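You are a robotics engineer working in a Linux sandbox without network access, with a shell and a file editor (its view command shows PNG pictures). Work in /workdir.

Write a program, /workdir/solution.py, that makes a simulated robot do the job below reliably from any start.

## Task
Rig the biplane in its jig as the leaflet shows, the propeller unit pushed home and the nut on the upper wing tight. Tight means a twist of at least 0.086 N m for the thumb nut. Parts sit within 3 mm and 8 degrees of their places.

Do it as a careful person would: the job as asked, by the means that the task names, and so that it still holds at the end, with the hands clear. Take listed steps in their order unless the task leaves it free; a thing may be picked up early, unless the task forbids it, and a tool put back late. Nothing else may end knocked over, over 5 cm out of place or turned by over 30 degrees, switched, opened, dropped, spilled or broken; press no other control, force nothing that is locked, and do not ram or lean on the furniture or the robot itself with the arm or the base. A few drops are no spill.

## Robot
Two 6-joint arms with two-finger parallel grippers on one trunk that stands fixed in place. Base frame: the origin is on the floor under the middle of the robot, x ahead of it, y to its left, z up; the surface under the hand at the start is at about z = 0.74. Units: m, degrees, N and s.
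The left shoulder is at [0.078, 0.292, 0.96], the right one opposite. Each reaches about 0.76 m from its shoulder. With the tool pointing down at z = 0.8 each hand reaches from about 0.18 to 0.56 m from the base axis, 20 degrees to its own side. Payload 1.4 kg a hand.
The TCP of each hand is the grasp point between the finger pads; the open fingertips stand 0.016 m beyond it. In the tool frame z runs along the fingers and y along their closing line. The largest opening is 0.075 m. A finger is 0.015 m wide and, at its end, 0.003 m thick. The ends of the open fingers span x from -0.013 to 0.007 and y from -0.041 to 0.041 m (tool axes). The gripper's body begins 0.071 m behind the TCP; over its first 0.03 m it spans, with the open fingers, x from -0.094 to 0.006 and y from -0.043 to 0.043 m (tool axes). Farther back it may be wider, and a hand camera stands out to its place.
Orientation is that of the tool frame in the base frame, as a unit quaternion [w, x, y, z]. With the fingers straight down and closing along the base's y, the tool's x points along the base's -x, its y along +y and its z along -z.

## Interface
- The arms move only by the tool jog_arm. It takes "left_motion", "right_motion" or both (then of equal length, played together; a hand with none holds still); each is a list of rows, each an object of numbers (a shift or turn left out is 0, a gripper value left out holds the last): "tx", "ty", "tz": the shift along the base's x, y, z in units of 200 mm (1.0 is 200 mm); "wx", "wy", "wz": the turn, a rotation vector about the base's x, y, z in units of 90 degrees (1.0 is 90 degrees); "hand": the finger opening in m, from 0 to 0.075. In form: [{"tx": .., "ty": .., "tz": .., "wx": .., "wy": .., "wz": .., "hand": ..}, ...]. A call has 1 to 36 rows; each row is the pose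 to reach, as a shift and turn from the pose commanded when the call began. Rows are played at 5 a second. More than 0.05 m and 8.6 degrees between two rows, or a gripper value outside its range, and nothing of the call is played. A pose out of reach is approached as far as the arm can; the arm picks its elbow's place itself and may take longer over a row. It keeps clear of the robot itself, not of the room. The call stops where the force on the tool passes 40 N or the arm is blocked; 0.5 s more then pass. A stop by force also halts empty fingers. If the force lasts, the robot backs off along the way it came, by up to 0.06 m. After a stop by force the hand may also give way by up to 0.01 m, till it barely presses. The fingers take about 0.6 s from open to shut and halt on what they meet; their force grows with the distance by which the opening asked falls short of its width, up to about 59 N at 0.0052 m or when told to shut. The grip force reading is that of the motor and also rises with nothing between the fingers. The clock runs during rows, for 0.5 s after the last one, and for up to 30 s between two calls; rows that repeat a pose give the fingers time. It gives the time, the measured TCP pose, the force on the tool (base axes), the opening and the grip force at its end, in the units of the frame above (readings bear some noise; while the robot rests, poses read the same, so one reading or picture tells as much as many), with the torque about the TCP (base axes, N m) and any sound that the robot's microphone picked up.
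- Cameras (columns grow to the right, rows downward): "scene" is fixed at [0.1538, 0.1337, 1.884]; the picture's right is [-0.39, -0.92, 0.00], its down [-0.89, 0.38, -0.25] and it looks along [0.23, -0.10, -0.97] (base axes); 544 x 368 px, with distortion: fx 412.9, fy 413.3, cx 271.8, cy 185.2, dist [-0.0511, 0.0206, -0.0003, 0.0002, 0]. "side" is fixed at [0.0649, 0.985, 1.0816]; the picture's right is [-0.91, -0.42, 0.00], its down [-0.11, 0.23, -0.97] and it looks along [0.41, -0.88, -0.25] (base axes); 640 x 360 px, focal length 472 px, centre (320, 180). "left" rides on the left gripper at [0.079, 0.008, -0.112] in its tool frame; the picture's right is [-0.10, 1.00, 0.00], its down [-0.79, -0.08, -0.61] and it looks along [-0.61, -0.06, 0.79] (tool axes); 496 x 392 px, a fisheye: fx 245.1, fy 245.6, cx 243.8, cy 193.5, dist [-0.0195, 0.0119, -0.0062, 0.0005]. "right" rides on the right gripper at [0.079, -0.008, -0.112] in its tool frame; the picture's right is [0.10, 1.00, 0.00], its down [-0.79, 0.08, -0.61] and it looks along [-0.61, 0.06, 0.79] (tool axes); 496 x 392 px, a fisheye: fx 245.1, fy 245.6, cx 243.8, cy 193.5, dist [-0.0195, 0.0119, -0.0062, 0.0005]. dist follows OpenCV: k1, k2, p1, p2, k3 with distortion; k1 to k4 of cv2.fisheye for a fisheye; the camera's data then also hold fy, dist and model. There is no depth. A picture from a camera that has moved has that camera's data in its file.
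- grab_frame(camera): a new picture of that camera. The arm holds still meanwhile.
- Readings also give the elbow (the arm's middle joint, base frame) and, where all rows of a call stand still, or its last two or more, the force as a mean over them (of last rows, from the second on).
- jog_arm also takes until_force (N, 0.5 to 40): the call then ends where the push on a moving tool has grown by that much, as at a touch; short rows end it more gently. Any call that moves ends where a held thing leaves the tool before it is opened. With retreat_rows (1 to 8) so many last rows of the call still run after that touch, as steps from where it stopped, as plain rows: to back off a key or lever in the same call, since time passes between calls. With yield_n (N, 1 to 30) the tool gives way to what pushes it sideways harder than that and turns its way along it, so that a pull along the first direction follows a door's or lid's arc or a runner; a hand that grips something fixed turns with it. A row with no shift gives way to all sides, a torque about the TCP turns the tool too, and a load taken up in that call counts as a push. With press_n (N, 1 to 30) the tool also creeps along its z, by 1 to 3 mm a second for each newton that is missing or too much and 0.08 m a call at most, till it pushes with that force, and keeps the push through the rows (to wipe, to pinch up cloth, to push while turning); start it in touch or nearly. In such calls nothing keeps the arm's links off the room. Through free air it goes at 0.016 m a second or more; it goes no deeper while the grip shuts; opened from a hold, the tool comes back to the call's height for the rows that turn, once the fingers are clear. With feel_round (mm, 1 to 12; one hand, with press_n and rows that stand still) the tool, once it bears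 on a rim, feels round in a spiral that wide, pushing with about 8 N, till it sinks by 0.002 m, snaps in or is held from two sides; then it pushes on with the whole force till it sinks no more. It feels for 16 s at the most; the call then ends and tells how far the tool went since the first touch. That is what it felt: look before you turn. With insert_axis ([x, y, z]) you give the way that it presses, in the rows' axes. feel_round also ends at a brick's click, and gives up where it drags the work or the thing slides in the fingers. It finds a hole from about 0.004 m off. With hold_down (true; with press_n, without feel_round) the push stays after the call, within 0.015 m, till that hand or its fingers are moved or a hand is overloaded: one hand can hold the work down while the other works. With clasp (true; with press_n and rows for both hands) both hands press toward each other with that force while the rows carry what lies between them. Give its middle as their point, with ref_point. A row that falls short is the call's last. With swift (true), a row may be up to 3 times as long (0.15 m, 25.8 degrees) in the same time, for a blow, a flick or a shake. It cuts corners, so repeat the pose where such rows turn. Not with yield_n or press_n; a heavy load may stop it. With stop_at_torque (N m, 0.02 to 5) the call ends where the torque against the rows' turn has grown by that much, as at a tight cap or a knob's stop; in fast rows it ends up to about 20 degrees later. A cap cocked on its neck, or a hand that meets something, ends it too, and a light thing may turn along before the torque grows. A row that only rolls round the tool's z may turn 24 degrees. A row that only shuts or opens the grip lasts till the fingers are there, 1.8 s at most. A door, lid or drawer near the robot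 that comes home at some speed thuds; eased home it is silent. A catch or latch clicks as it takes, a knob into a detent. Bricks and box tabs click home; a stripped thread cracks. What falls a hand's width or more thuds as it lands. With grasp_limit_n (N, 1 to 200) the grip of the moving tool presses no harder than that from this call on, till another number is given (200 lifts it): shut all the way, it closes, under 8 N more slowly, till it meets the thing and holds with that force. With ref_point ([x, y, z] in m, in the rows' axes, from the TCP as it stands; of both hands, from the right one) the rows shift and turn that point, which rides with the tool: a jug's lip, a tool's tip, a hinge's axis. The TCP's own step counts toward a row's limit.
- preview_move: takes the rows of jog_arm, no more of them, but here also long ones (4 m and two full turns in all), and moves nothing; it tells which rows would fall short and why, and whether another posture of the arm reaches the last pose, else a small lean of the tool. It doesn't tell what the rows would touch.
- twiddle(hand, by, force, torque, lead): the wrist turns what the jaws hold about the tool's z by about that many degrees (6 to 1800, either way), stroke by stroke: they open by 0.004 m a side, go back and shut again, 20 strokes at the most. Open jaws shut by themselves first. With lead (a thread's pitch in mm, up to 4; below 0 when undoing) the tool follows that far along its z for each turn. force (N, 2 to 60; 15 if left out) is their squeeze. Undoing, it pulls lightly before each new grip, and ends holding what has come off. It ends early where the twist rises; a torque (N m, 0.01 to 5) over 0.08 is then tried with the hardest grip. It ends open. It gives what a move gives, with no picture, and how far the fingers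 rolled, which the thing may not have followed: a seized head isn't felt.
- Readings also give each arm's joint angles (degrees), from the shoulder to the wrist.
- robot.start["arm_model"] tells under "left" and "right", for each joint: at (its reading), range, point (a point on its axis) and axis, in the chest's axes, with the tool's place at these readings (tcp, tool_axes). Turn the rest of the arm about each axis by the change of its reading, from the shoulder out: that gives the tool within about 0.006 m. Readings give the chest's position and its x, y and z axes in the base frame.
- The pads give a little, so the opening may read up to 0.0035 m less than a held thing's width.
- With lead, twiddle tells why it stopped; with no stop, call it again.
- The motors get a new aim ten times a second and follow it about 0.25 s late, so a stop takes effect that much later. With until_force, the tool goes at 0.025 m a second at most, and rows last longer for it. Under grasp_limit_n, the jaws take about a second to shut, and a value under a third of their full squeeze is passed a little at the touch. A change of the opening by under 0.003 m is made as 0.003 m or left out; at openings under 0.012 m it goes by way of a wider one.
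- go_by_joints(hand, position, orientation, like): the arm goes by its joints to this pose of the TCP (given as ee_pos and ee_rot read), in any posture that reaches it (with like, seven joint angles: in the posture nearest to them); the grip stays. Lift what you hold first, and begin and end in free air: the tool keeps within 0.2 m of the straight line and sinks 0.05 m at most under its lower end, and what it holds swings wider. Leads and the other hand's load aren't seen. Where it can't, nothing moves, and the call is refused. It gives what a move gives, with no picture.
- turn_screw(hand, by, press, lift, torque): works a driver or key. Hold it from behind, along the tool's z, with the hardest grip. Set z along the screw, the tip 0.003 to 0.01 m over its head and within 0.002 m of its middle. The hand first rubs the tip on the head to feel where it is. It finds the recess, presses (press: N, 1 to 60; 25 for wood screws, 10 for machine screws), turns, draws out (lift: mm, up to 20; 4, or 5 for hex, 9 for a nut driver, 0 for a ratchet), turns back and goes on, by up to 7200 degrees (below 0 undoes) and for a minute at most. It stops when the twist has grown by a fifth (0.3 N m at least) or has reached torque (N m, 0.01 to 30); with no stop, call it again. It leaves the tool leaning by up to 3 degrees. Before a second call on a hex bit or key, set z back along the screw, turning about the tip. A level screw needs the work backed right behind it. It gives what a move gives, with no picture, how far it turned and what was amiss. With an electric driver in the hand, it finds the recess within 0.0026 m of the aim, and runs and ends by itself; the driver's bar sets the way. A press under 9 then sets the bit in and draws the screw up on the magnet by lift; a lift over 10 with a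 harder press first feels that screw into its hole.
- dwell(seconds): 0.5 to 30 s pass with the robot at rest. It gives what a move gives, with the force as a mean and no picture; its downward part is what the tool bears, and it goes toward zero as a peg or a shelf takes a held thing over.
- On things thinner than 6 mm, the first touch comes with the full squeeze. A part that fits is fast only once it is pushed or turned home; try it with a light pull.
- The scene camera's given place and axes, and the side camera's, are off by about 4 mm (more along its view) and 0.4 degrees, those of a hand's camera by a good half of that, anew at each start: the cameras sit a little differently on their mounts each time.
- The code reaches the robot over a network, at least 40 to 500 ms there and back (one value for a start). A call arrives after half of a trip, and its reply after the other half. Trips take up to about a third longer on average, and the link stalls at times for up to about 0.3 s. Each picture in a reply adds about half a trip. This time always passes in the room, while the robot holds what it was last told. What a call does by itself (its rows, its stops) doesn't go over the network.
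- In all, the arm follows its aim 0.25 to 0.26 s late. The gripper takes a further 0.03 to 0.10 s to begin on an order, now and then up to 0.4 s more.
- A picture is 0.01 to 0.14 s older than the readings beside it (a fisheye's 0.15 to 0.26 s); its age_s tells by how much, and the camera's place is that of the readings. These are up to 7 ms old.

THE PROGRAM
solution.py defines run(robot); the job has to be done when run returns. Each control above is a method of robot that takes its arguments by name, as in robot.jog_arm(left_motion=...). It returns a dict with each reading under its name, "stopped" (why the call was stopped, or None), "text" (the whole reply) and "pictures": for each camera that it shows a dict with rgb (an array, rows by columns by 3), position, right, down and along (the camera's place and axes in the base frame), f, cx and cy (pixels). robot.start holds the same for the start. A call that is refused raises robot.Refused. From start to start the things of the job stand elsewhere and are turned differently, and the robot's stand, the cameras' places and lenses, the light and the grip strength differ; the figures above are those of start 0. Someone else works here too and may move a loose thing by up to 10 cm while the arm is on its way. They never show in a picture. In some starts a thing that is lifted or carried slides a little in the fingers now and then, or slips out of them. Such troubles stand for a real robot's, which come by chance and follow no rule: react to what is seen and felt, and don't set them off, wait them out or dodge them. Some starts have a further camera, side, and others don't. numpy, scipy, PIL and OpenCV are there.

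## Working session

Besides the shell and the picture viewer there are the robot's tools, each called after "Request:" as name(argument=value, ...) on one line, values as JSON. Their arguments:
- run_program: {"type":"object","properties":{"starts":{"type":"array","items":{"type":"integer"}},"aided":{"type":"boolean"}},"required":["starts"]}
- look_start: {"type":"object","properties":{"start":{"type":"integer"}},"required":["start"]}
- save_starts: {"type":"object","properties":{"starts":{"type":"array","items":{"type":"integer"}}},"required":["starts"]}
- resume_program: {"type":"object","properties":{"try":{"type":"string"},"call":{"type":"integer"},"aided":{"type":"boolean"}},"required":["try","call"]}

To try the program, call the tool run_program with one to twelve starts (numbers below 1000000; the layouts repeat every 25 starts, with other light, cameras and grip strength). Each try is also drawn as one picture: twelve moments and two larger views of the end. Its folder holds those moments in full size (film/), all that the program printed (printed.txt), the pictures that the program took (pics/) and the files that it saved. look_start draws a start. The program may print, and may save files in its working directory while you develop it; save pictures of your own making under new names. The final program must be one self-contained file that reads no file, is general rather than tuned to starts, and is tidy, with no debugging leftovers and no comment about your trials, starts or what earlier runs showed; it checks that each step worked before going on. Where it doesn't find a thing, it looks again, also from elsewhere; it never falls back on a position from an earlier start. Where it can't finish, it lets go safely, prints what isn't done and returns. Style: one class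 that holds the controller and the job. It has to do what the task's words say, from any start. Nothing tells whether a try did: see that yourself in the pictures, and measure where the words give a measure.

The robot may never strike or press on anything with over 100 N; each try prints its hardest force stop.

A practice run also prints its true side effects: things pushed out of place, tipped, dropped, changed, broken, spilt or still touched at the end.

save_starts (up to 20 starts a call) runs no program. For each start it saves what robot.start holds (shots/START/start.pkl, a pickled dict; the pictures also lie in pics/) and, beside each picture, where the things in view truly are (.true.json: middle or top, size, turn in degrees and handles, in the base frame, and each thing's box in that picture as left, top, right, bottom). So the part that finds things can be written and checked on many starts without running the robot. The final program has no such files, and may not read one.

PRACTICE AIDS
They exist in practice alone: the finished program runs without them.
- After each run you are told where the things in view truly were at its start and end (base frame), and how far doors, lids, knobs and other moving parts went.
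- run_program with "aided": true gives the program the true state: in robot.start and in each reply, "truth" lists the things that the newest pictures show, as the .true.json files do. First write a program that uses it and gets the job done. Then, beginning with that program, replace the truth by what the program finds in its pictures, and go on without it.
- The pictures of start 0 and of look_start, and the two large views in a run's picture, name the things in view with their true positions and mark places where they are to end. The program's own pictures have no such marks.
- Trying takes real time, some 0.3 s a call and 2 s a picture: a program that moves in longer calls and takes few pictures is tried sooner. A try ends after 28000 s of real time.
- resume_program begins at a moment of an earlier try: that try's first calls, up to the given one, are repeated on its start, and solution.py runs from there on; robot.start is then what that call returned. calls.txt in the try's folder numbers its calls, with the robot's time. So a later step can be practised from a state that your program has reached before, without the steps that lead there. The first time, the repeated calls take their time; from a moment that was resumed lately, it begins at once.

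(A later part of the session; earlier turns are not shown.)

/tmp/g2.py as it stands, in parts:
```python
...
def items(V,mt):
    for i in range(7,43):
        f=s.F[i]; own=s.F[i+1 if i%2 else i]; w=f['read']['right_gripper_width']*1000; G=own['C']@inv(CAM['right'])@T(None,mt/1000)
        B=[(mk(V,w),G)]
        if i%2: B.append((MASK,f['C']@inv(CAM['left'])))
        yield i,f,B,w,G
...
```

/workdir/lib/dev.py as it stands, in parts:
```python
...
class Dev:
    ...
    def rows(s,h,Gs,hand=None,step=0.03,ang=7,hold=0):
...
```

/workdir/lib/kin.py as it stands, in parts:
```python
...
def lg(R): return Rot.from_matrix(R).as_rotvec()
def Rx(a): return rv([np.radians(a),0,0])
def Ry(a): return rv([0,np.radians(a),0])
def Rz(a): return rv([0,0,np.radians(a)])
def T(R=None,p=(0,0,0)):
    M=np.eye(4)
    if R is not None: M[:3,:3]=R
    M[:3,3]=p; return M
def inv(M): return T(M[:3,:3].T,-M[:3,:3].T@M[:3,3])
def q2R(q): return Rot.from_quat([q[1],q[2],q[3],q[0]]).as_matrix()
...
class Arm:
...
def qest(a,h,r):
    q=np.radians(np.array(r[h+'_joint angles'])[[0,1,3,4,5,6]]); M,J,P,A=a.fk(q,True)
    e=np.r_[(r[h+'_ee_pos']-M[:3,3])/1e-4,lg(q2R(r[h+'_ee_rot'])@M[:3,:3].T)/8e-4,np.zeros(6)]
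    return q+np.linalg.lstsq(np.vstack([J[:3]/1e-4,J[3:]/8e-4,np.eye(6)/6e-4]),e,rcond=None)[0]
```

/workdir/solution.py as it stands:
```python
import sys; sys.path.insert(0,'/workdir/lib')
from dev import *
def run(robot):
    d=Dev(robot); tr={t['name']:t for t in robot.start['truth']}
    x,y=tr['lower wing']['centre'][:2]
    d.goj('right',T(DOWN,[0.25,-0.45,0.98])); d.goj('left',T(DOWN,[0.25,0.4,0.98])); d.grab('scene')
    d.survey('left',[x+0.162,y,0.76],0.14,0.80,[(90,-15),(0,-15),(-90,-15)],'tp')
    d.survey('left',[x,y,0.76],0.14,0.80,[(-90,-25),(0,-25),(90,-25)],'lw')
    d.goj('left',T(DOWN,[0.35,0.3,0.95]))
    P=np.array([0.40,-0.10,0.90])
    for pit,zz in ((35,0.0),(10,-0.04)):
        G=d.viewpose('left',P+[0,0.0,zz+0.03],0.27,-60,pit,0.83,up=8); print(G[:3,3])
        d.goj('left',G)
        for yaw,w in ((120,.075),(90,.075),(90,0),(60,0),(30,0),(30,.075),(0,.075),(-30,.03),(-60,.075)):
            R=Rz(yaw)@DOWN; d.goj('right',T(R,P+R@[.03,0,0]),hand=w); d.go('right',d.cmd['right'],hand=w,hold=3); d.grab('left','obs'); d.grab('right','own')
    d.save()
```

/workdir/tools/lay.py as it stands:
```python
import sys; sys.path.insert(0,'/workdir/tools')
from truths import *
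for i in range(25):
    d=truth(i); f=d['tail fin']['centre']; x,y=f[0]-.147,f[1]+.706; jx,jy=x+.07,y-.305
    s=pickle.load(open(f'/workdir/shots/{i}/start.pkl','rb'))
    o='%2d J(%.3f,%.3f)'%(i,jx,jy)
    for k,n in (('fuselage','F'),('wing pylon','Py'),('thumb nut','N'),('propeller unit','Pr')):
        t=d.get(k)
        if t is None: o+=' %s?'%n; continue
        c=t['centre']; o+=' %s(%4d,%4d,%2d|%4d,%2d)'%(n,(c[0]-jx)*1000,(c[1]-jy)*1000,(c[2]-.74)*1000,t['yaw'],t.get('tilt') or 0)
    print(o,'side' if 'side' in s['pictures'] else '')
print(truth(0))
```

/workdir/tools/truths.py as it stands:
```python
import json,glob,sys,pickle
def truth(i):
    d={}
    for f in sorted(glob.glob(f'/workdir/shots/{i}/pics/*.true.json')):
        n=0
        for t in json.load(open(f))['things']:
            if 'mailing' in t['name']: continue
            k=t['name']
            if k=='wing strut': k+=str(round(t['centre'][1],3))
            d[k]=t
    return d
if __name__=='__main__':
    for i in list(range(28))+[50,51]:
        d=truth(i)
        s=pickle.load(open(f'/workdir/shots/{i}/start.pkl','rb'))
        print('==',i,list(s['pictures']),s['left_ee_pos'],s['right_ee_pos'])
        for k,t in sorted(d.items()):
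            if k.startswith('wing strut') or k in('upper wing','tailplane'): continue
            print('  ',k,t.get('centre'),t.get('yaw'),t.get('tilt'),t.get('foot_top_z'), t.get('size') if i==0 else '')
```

View /workdir/v/a.png

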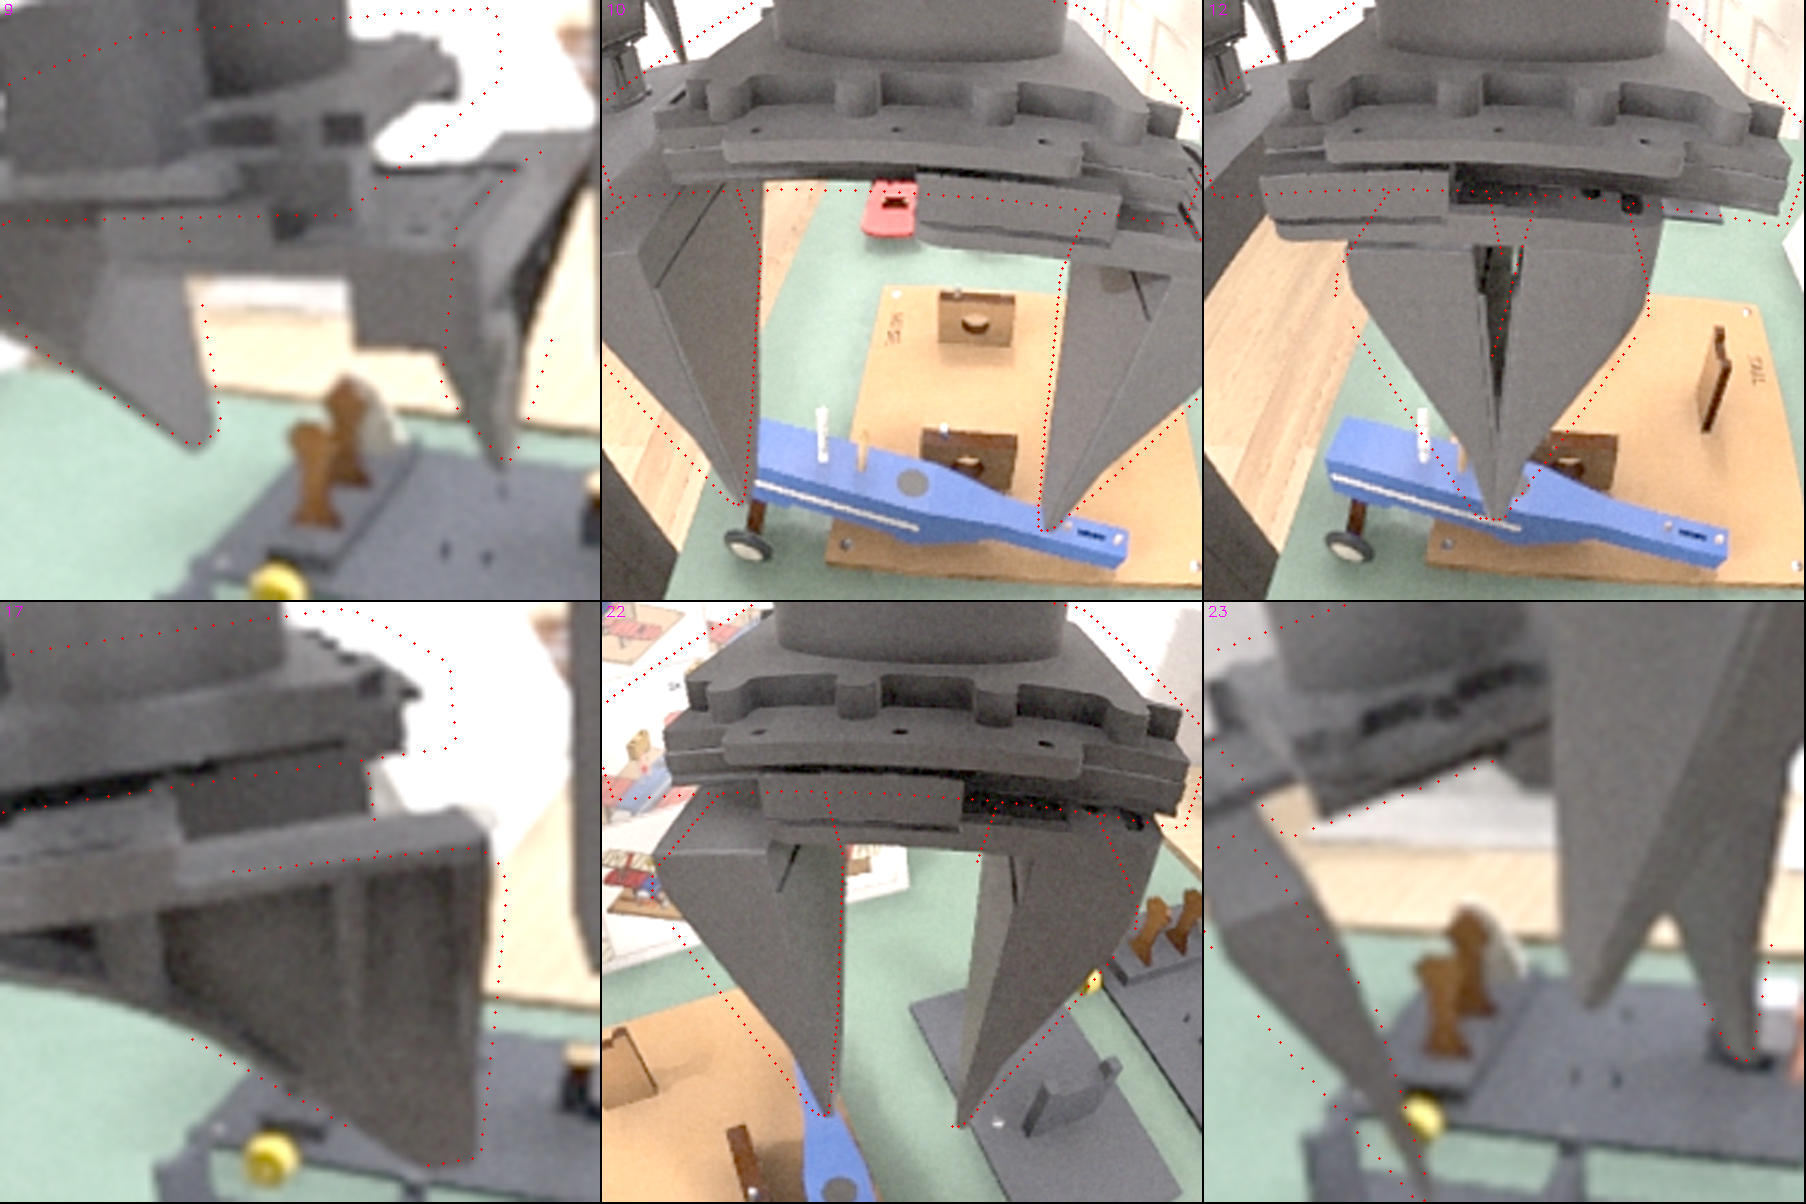

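```bash
cd /workdir
cat > /tmp/k.py <<'E'
import sys,pickle,glob; sys.path.insert(0,'/workdir/lib')
from kin import *
from scipy.optimize import least_squares
np.set_printoptions(precision=4,suppress=True,linewidth=170)
for i in (0,1,2,7,16,50):
    s=pickle.load(open(f'/workdir/shots/{i}/start.pkl','rb')); print(i,s['chest position'],np.ravel(s['chest axes']))
    for h in('left','right'):
        a=Arm(s,h); M,J,P,A=a.fk(np.radians([0,0,90,0,90,0]),True)
        if i<2: print(h,np.c_[P,A],M[:3])
        p=s['pictures'][h]; R=T(q2R(s[h+'_ee_rot']),s[h+'_ee_pos']); C=T(np.array([p['right'],p['down'],p['along']]).T,p['position']); X=inv(R)@C; print('   ',X[:3,3],X[:3,2],p['f'],p['cx'],p['cy'])
print(s['arm_model']['left']); print({k:type(v) for k,v in s.items()}); print({k:v for k,v in s['pictures']['left'].items() if k!='rgb'})
D={'left':[],'right':[]}
for f in glob.glob('/workdir/runs/*/data.pkl'):
    d=pickle.load(open(f,'rb'))
    if 'log' not in d: continue
    for h,c,r in d['log']: D[h].append((np.radians(np.array(r[h+'_joint angles'])[[0,1,3,4,5,6]]),T(q2R(r[h+'_ee_rot']),r[h+'_ee_pos'])))
def fk(x,q,sg,side):
    d=np.degrees(q)*sg+x[10:16]
    return T(Rz(d[0]),[x[0],side*x[1],x[2]])@T(Ry(d[1]),[x[3],0,0])@T(Ry(d[2]-90),[0,0,x[4]])@T(Ry(d[3]),[x[5],0,x[6]])@T(Rz(d[4]-90*sg[4]),[x[7],0,0])@T(Rx(d[5]))@T(Ry(90),[x[8],0,-x[9]])
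for h,side in(('left',1),('right',-1)):
    a=Arm(s,h); A=a.fk(np.radians([0,0,90,0,90,0]),True)[3]; sg=np.sign([A[0,2],A[1,1],A[2,1],A[3,1],A[4,2],A[5,0]]); print(sg)
    res=lambda x: np.r_[np.ravel([np.r_[(fk(x,q,sg,side)-M)[:3,3]*1000,lg(fk(x,q,sg,side)[:3,:3]@M[:3,:3].T)*400] for q,M in D[h][::2]])]
    o=least_squares(res,[.06,.3,.96,.02,.264,.245,.06,.074,.1664,.044,0,0,0,0,0,0]); print(len(D[h]),o.x,o.fun.reshape(-1,6).std(0))
E
python3 /tmp/k.py
```

```text
0 [-0.0, 0.0001, 0.9599] [1. 0. 0. 0. 1. 0. 0. 0. 1.]
left [[ 0.06    0.3001  0.919   0.      0.     -1.    ]
 [ 0.08    0.3     0.9599 -0.      1.      0.    ]
 [ 0.08    0.3001  1.2239 -0.      1.      0.    ]
 [ 0.3251  0.3001  1.2839 -0.      1.      0.    ]
 [ 0.3991  0.3001  1.3233  0.      0.      1.    ]
 [ 0.4344  0.3001  1.2839 -1.      0.0001  0.    ]] [[-0.      0.      1.      0.5654]
 [-0.0001  1.     -0.      0.3001]
 [-1.     -0.0001 -0.      1.2399]]
    [ 0.0795  0.0077 -0.1126] [-0.6073 -0.0607  0.7922] 245.1 243.8 193.5
right [[ 0.06   -0.2999  0.919   0.      0.      1.    ]
 [ 0.08   -0.2999  0.9599 -0.0001  1.      0.    ]
 [ 0.08   -0.2999  1.2239 -0.0001  1.      0.    ]
 [ 0.325  -0.2999  1.2839 -0.0001  1.     -0.    ]
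 [ 0.399  -0.2999  1.3235  0.0001  0.     -1.    ]
 [ 0.4343 -0.2999  1.2839  1.      0.0001  0.0001]] [[ 0.0001 -0.0001  1.      0.5653]
 [ 0.0001  1.      0.0001 -0.2999]
 [-1.      0.0001  0.0001  1.2399]]
    [ 0.0802 -0.0077 -0.1127] [-0.6075  0.0592  0.792 ] 245.1 243.8 193.5
1 [0.0, -0.0001, 0.9601] [ 1.      0.0004  0.     -0.0004  1.      0.      0.      0.      1.    ]
left [[ 0.06    0.2999  0.9192  0.      0.     -1.    ]
 [ 0.08    0.2999  0.9601 -0.0001  1.      0.    ]
 [ 0.08    0.2999  1.2241 -0.0001  1.      0.    ]
 [ 0.325   0.2999  1.2841 -0.0001  1.     -0.    ]
 [ 0.3989  0.2999  1.3236 -0.      0.      1.    ]
 [ 0.4343  0.2999  1.2841 -1.     -0.0001  0.    ]] [[-0.     -0.0001  1.      0.5653]
 [-0.      1.      0.0001  0.2999]
 [-1.     -0.     -0.      1.2401]]
    [ 0.0796  0.0076 -0.1126] [-0.6094 -0.0596  0.7906] 245.1 243.8 193.5
right [[ 0.06   -0.3001  0.9192  0.      0.      1.    ]
 [ 0.08   -0.3001  0.9601 -0.      1.      0.    ]
 [ 0.08   -0.3001  1.2241 -0.      1.     -0.    ]
 [ 0.325  -0.3001  1.2841 -0.      1.     -0.    ]
 [ 0.399  -0.3     1.3236 -0.0001 -0.     -1.    ]
 [ 0.4343 -0.3001  1.2841  1.     -0.0001 -0.0002]] [[-0.0001  0.      1.      0.5653]
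 [-0.0001  1.     -0.     -0.3001]
 [-1.     -0.0001 -0.0001  1.2401]]
    [ 0.0801 -0.0072 -0.1129] [-0.6086  0.0592  0.7913] 245.1 243.8 193.5
2 [-0.0, -0.0002, 0.9599] [1. 0. 0. 0. 1. 0. 0. 0. 1.]
    [ 0.0795  0.0076 -0.1128] [-0.6099 -0.0602  0.7902] 245.1 243.8 193.5
    [ 0.0796 -0.0088 -0.1128] [-0.6088  0.0587  0.7911] 245.1 243.8 193.5
7 [-0.0001, -0.0, 0.96] [1. 0. 0. 0. 1. 0. 0. 0. 1.]
    [ 0.0795  0.0077 -0.1129] [-0.6083 -0.0597  0.7915] 245.1 243.8 193.5
    [ 0.08   -0.0086 -0.1127] [-0.6081  0.0614  0.7915] 245.1 243.8 193.5
16 [0.0003, -0.0001, 0.9599] [1. 0. 0. 0. 1. 0. 0. 0. 1.]
    [ 0.0794  0.0078 -0.1128] [-0.6108 -0.0615  0.7894] 245.1 243.8 193.5
    [ 0.0796 -0.0082 -0.1131] [-0.6105  0.0573  0.79  ] 245.1 243.8 193.5
50 [-0.0002, -0.0002, 0.9601] [1. 0. 0. 0. 1. 0. 0. 0. 1.]
    [ 0.0794  0.0074 -0.1133] [-0.6106 -0.0615  0.7896] 245.1 243.8 193.5
    [ 0.0796 -0.0088 -0.1127] [-0.6108  0.0594  0.7896] 245.1 243.8 193.5
{'at': [7.72, 12.56, 0.0, 90.57, 76.33, 90.39, 7.27], 'range': [[-148.0, 173.0], [-88.0, 118.0], [0.0, 0.0], [2.0, 175.0], [-88.0, 88.0], [2.0, 178.0], [-118.0, 118.0]], 'point': [[0.06, 0.3, -0.0409], [0.0798, 0.2973, 0.0], [0.0798, 0.2973, 0.0], [0.1367, 0.2896, 0.2577], [0.3867, 0.2557, 0.2605], [0.4265, 0.2503, 0.1868], [0.3877, 0.2558, 0.1512]], 'axis': [[0.0, 0.0, -1.0], [0.1343, 0.9909, 0.0], [0.0, 0.0, 0.0], [0.1343, 0.9909, 0.0], [0.1343, 0.9909, 0.0], [0.9909, -0.1343, 0.0095], [-0.0103, -0.0055, 0.9999]], 'slides': [False, False, False, False, False, False, False], 'tcp': [0.3451, 0.2569, 0.0197], 'tool_axes': [[-0.9999, 0.0078, -0.0103], [0.0078, 1.0, 0.0056], [0.0103, 0.0055, -0.9999]]}
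{'stopped': <class 'NoneType'>, 'text': <class 'str'>, 'clock': <class 'float'>, 'left_ee_pos': <class 'list'>, 'left_ee_rot': <class 'list'>, 'left_wrist_force': <class 'list'>, 'left_torque': <class 'list'>, 'left_gripper_width': <class 'float'>, 'left_finger_force': <class 'float'>, 'left_joint angles': <class 'list'>, 'left_elbow': <class 'list'>, 'right_ee_pos': <class 'list'>, 'right_ee_rot': <class 'list'>, 'right_wrist_force': <class 'list'>, 'right_torque': <class 'list'>, 'right_gripper_width': <class 'float'>, 'right_finger_force': <class 'float'>, 'right_joint angles': <class 'list'>, 'right_elbow': <class 'list'>, 'chest position': <class 'list'>, 'chest axes': <class 'list'>, 'pictures': <class 'dict'>, 'arm_model': <class 'dict'>}
{'position': array([0.2645, 0.2645, 1.0921]), 'right': array([0.1055, 0.9944, 0.005 ]), 'down': array([ 0.7791, -0.0857,  0.6209]), 'along': array([ 0.618 , -0.0617, -0.7838]), 'f': 245.1, 'cx': 243.8, 'cy': 193.5, 'fy': 245.6, 'dist': array([-0.0195,  0.0119, -0.0062,  0.0005]), 'model': 'fisheye', 'age_s': 0.245}
[-1.  1.  1.  1.  1. -1.]
45 [ 0.0599  0.3     0.9593  0.0204  0.2642  0.2439  0.0627  0.0739  0.1663  0.0439 -0.0048 -0.0489  0.6651 -0.5885  0.0211  0.0084] [0.1761 0.2374 0.2225 0.42   0.4279 0.38  ]
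[ 1.  1.  1.  1. -1.  1.]
71 [ 0.06    0.3001  0.9596  0.0206  0.2637  0.2458  0.0542  0.0729  0.1667  0.044   0.0054  0.0363 -1.3615  1.3225  0.0071  0.0118] [0.1991 0.1771 0.2161 0.3529 0.492  0.4165]
```

```bash
cd /workdir && cat runs/008_start16/solution.py; head -c 5000 runs/008_start16/printed.txt; echo; cat runs/007_start16/solution.py | head -40
```

```text
import sys; sys.path.insert(0,'/workdir/lib')
from dev import *
def run(robot):
    d=Dev(robot); h='right'; a=d.arm[h]; rng=np.random.default_rng(1)
    G=T(Ry(-15)@DOWN,[0.45,-0.25,0.88]); q=Rot.from_matrix(G[:3,:3]).as_quat()
    d.last=robot.go_by_joints(hand=h,position=list(G[:3,3]),orientation=[q[3],q[0],q[1],q[2]]); d.cmd[h]=G
    out=[]; db=np.radians([.4,1.5,.6,1.1,1.1,.8]); c=np.radians([0,-.3,0,0,0,0]); q00=qest(a,h,d.last)
    def do(tag,x,offs):
        q=qest(a,h,d.last); d.play(h,[a.fk(q+c+o) for o in offs],swift=False); out.append((tag,np.degrees(x),np.degrees(qest(a,h,d.last)-q),d.last['clock']))
    alt=np.array([1,1,-1,1,1,1]); z=np.zeros(6)
    def sg(): return np.where(qest(a,h,d.last)>q00,-1,1)
    do('x',z,[z])
    for k in range(50):
        x=(db+np.radians(rng.uniform(0,1.2,6)))*sg(); do('pulse',x,[x,z])
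    for k in range(40):
        s=sg(); x=np.radians(rng.uniform(0,1.2,6))*s; do('step',x,[x+db*s]*3+[x])
    for k in range(40):
        s=sg(); x=np.radians(rng.uniform(0,.6,6))*s; b=x-s*(db+np.radians(1.2)); do('back',x,[b/2,b,b,x,x+db*s,x+db*s,x+db*s,x])
    pickle.dump(out,open('out.pkl','wb'))

import sys; sys.path.insert(0,'/workdir/lib')
from dev import *
def run(robot):
    d=Dev(robot); h='right'; a=d.arm[h]
    G=T(Ry(-15)@DOWN,[0.45,-0.25,0.88]); q=Rot.from_matrix(G[:3,:3]).as_quat()
    d.last=robot.go_by_joints(hand=h,position=list(G[:3,3]),orientation=[q[3],q[0],q[1],q[2]]); d.cmd[h]=G
    q0,_=a.ik(G,d.q(h)); out=[]
    def rec(tag,dq): out.append((tag,q0,dq,{k:v for k,v in d.last.items() if k not in('text','pictures')}))
    for v in [-6,-2,0]+list(np.arange(0.06,2.5,.06))+[1,0]+list(np.arange(-.06,-2.5,-.06)):
        dq=np.radians(v*np.ones(6)); d.go(h,a.fk(q0+dq)); rec('step',dq)
    for k in range(6):
        d.last=robot.dwell(seconds=1+k); rec('dwell',dq)
    for j in range(6):
        for v in [0]+list(np.arange(.1,1.3,.1)):
            dq=np.radians(-1.2*np.ones(6)); dq[j]=np.radians(v+1); d.go(h,a.fk(q0+dq)); rec('j%d'%j,dq)
    pickle.dump((out,{k:v for k,v in robot.start.items() if k!='pictures'}),open('out.pkl','wb'))
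```

```bash
cd /workdir && cat > /tmp/p.py <<'E'
import pickle,numpy as np,cv2,sys
sys.path.insert(0,'/workdir/lib')
from kin import *
def plot(xs,ys,title,W=290,H=230,xr=None,yr=None,line=False,cols=None):
    im=np.full((H,W,3),255,np.uint8); xs=np.asarray(xs);ys=np.asarray(ys); xr=xr or (xs.min(),xs.max()); yr=yr or (ys.min(),ys.max())
    px=lambda x,y:(int(30+(x-xr[0])/(xr[1]-xr[0]+1e-9)*(W-40)),int(H-20-(y-yr[0])/(yr[1]-yr[0]+1e-9)*(H-40)))
    cv2.line(im,px(xr[0],0),px(xr[1],0),(200,200,200)); cv2.line(im,px(0,yr[0]),px(0,yr[1]),(200,200,200))
    for i,(x,y) in enumerate(zip(xs,ys)):
        cv2.circle(im,px(x,y),2,cols[i] if cols else (200,0,0),-1)
        if line and i: cv2.line(im,px(x,y),px(xs[i-1],ys[i-1]),(200,150,150))
    cv2.putText(im,'%s x%.2f..%.2f y%.2f..%.2f'%(title,*xr,*yr),(2,12),0,.36,(0,0,0)); return im
if __name__=='__main__':
    out=pickle.load(open('/workdir/runs/008_start16/out.pkl','rb')); rows=[]
    for tag in('pulse','step','back'):
        X=np.array([o[1] for o in out if o[0]==tag]);Y=np.array([o[2] for o in out if o[0]==tag]); c=[[(0,0,220) if x>0 else (200,0,0) for x in X[:,j]] for j in range(6)]
        rows.append(np.hstack([plot(np.abs(X[:,j]),Y[:,j]*np.sign(X[:,j]),tag+str(j+1),cols=c[j]) for j in range(6)]))
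    out,st=pickle.load(open('/workdir/runs/007_start16/out.pkl','rb')); a=Arm(st,'right')
    X=np.degrees([o[2] for o in out if o[0]=='step'][2:]);Y=np.degrees([qest(a,'right',o[3])-o[1] for o in out if o[0]=='step'][2:])
    rows.append(np.hstack([plot(X[:,j],Y[:,j],'ramp'+str(j+1),line=True) for j in range(6)]))
    cv2.imwrite('/workdir/v/a.png',np.vstack(rows))
E
cp /tmp/p.py tools/plot.py; python3 /tmp/p.py
```

```text
(no output)
```

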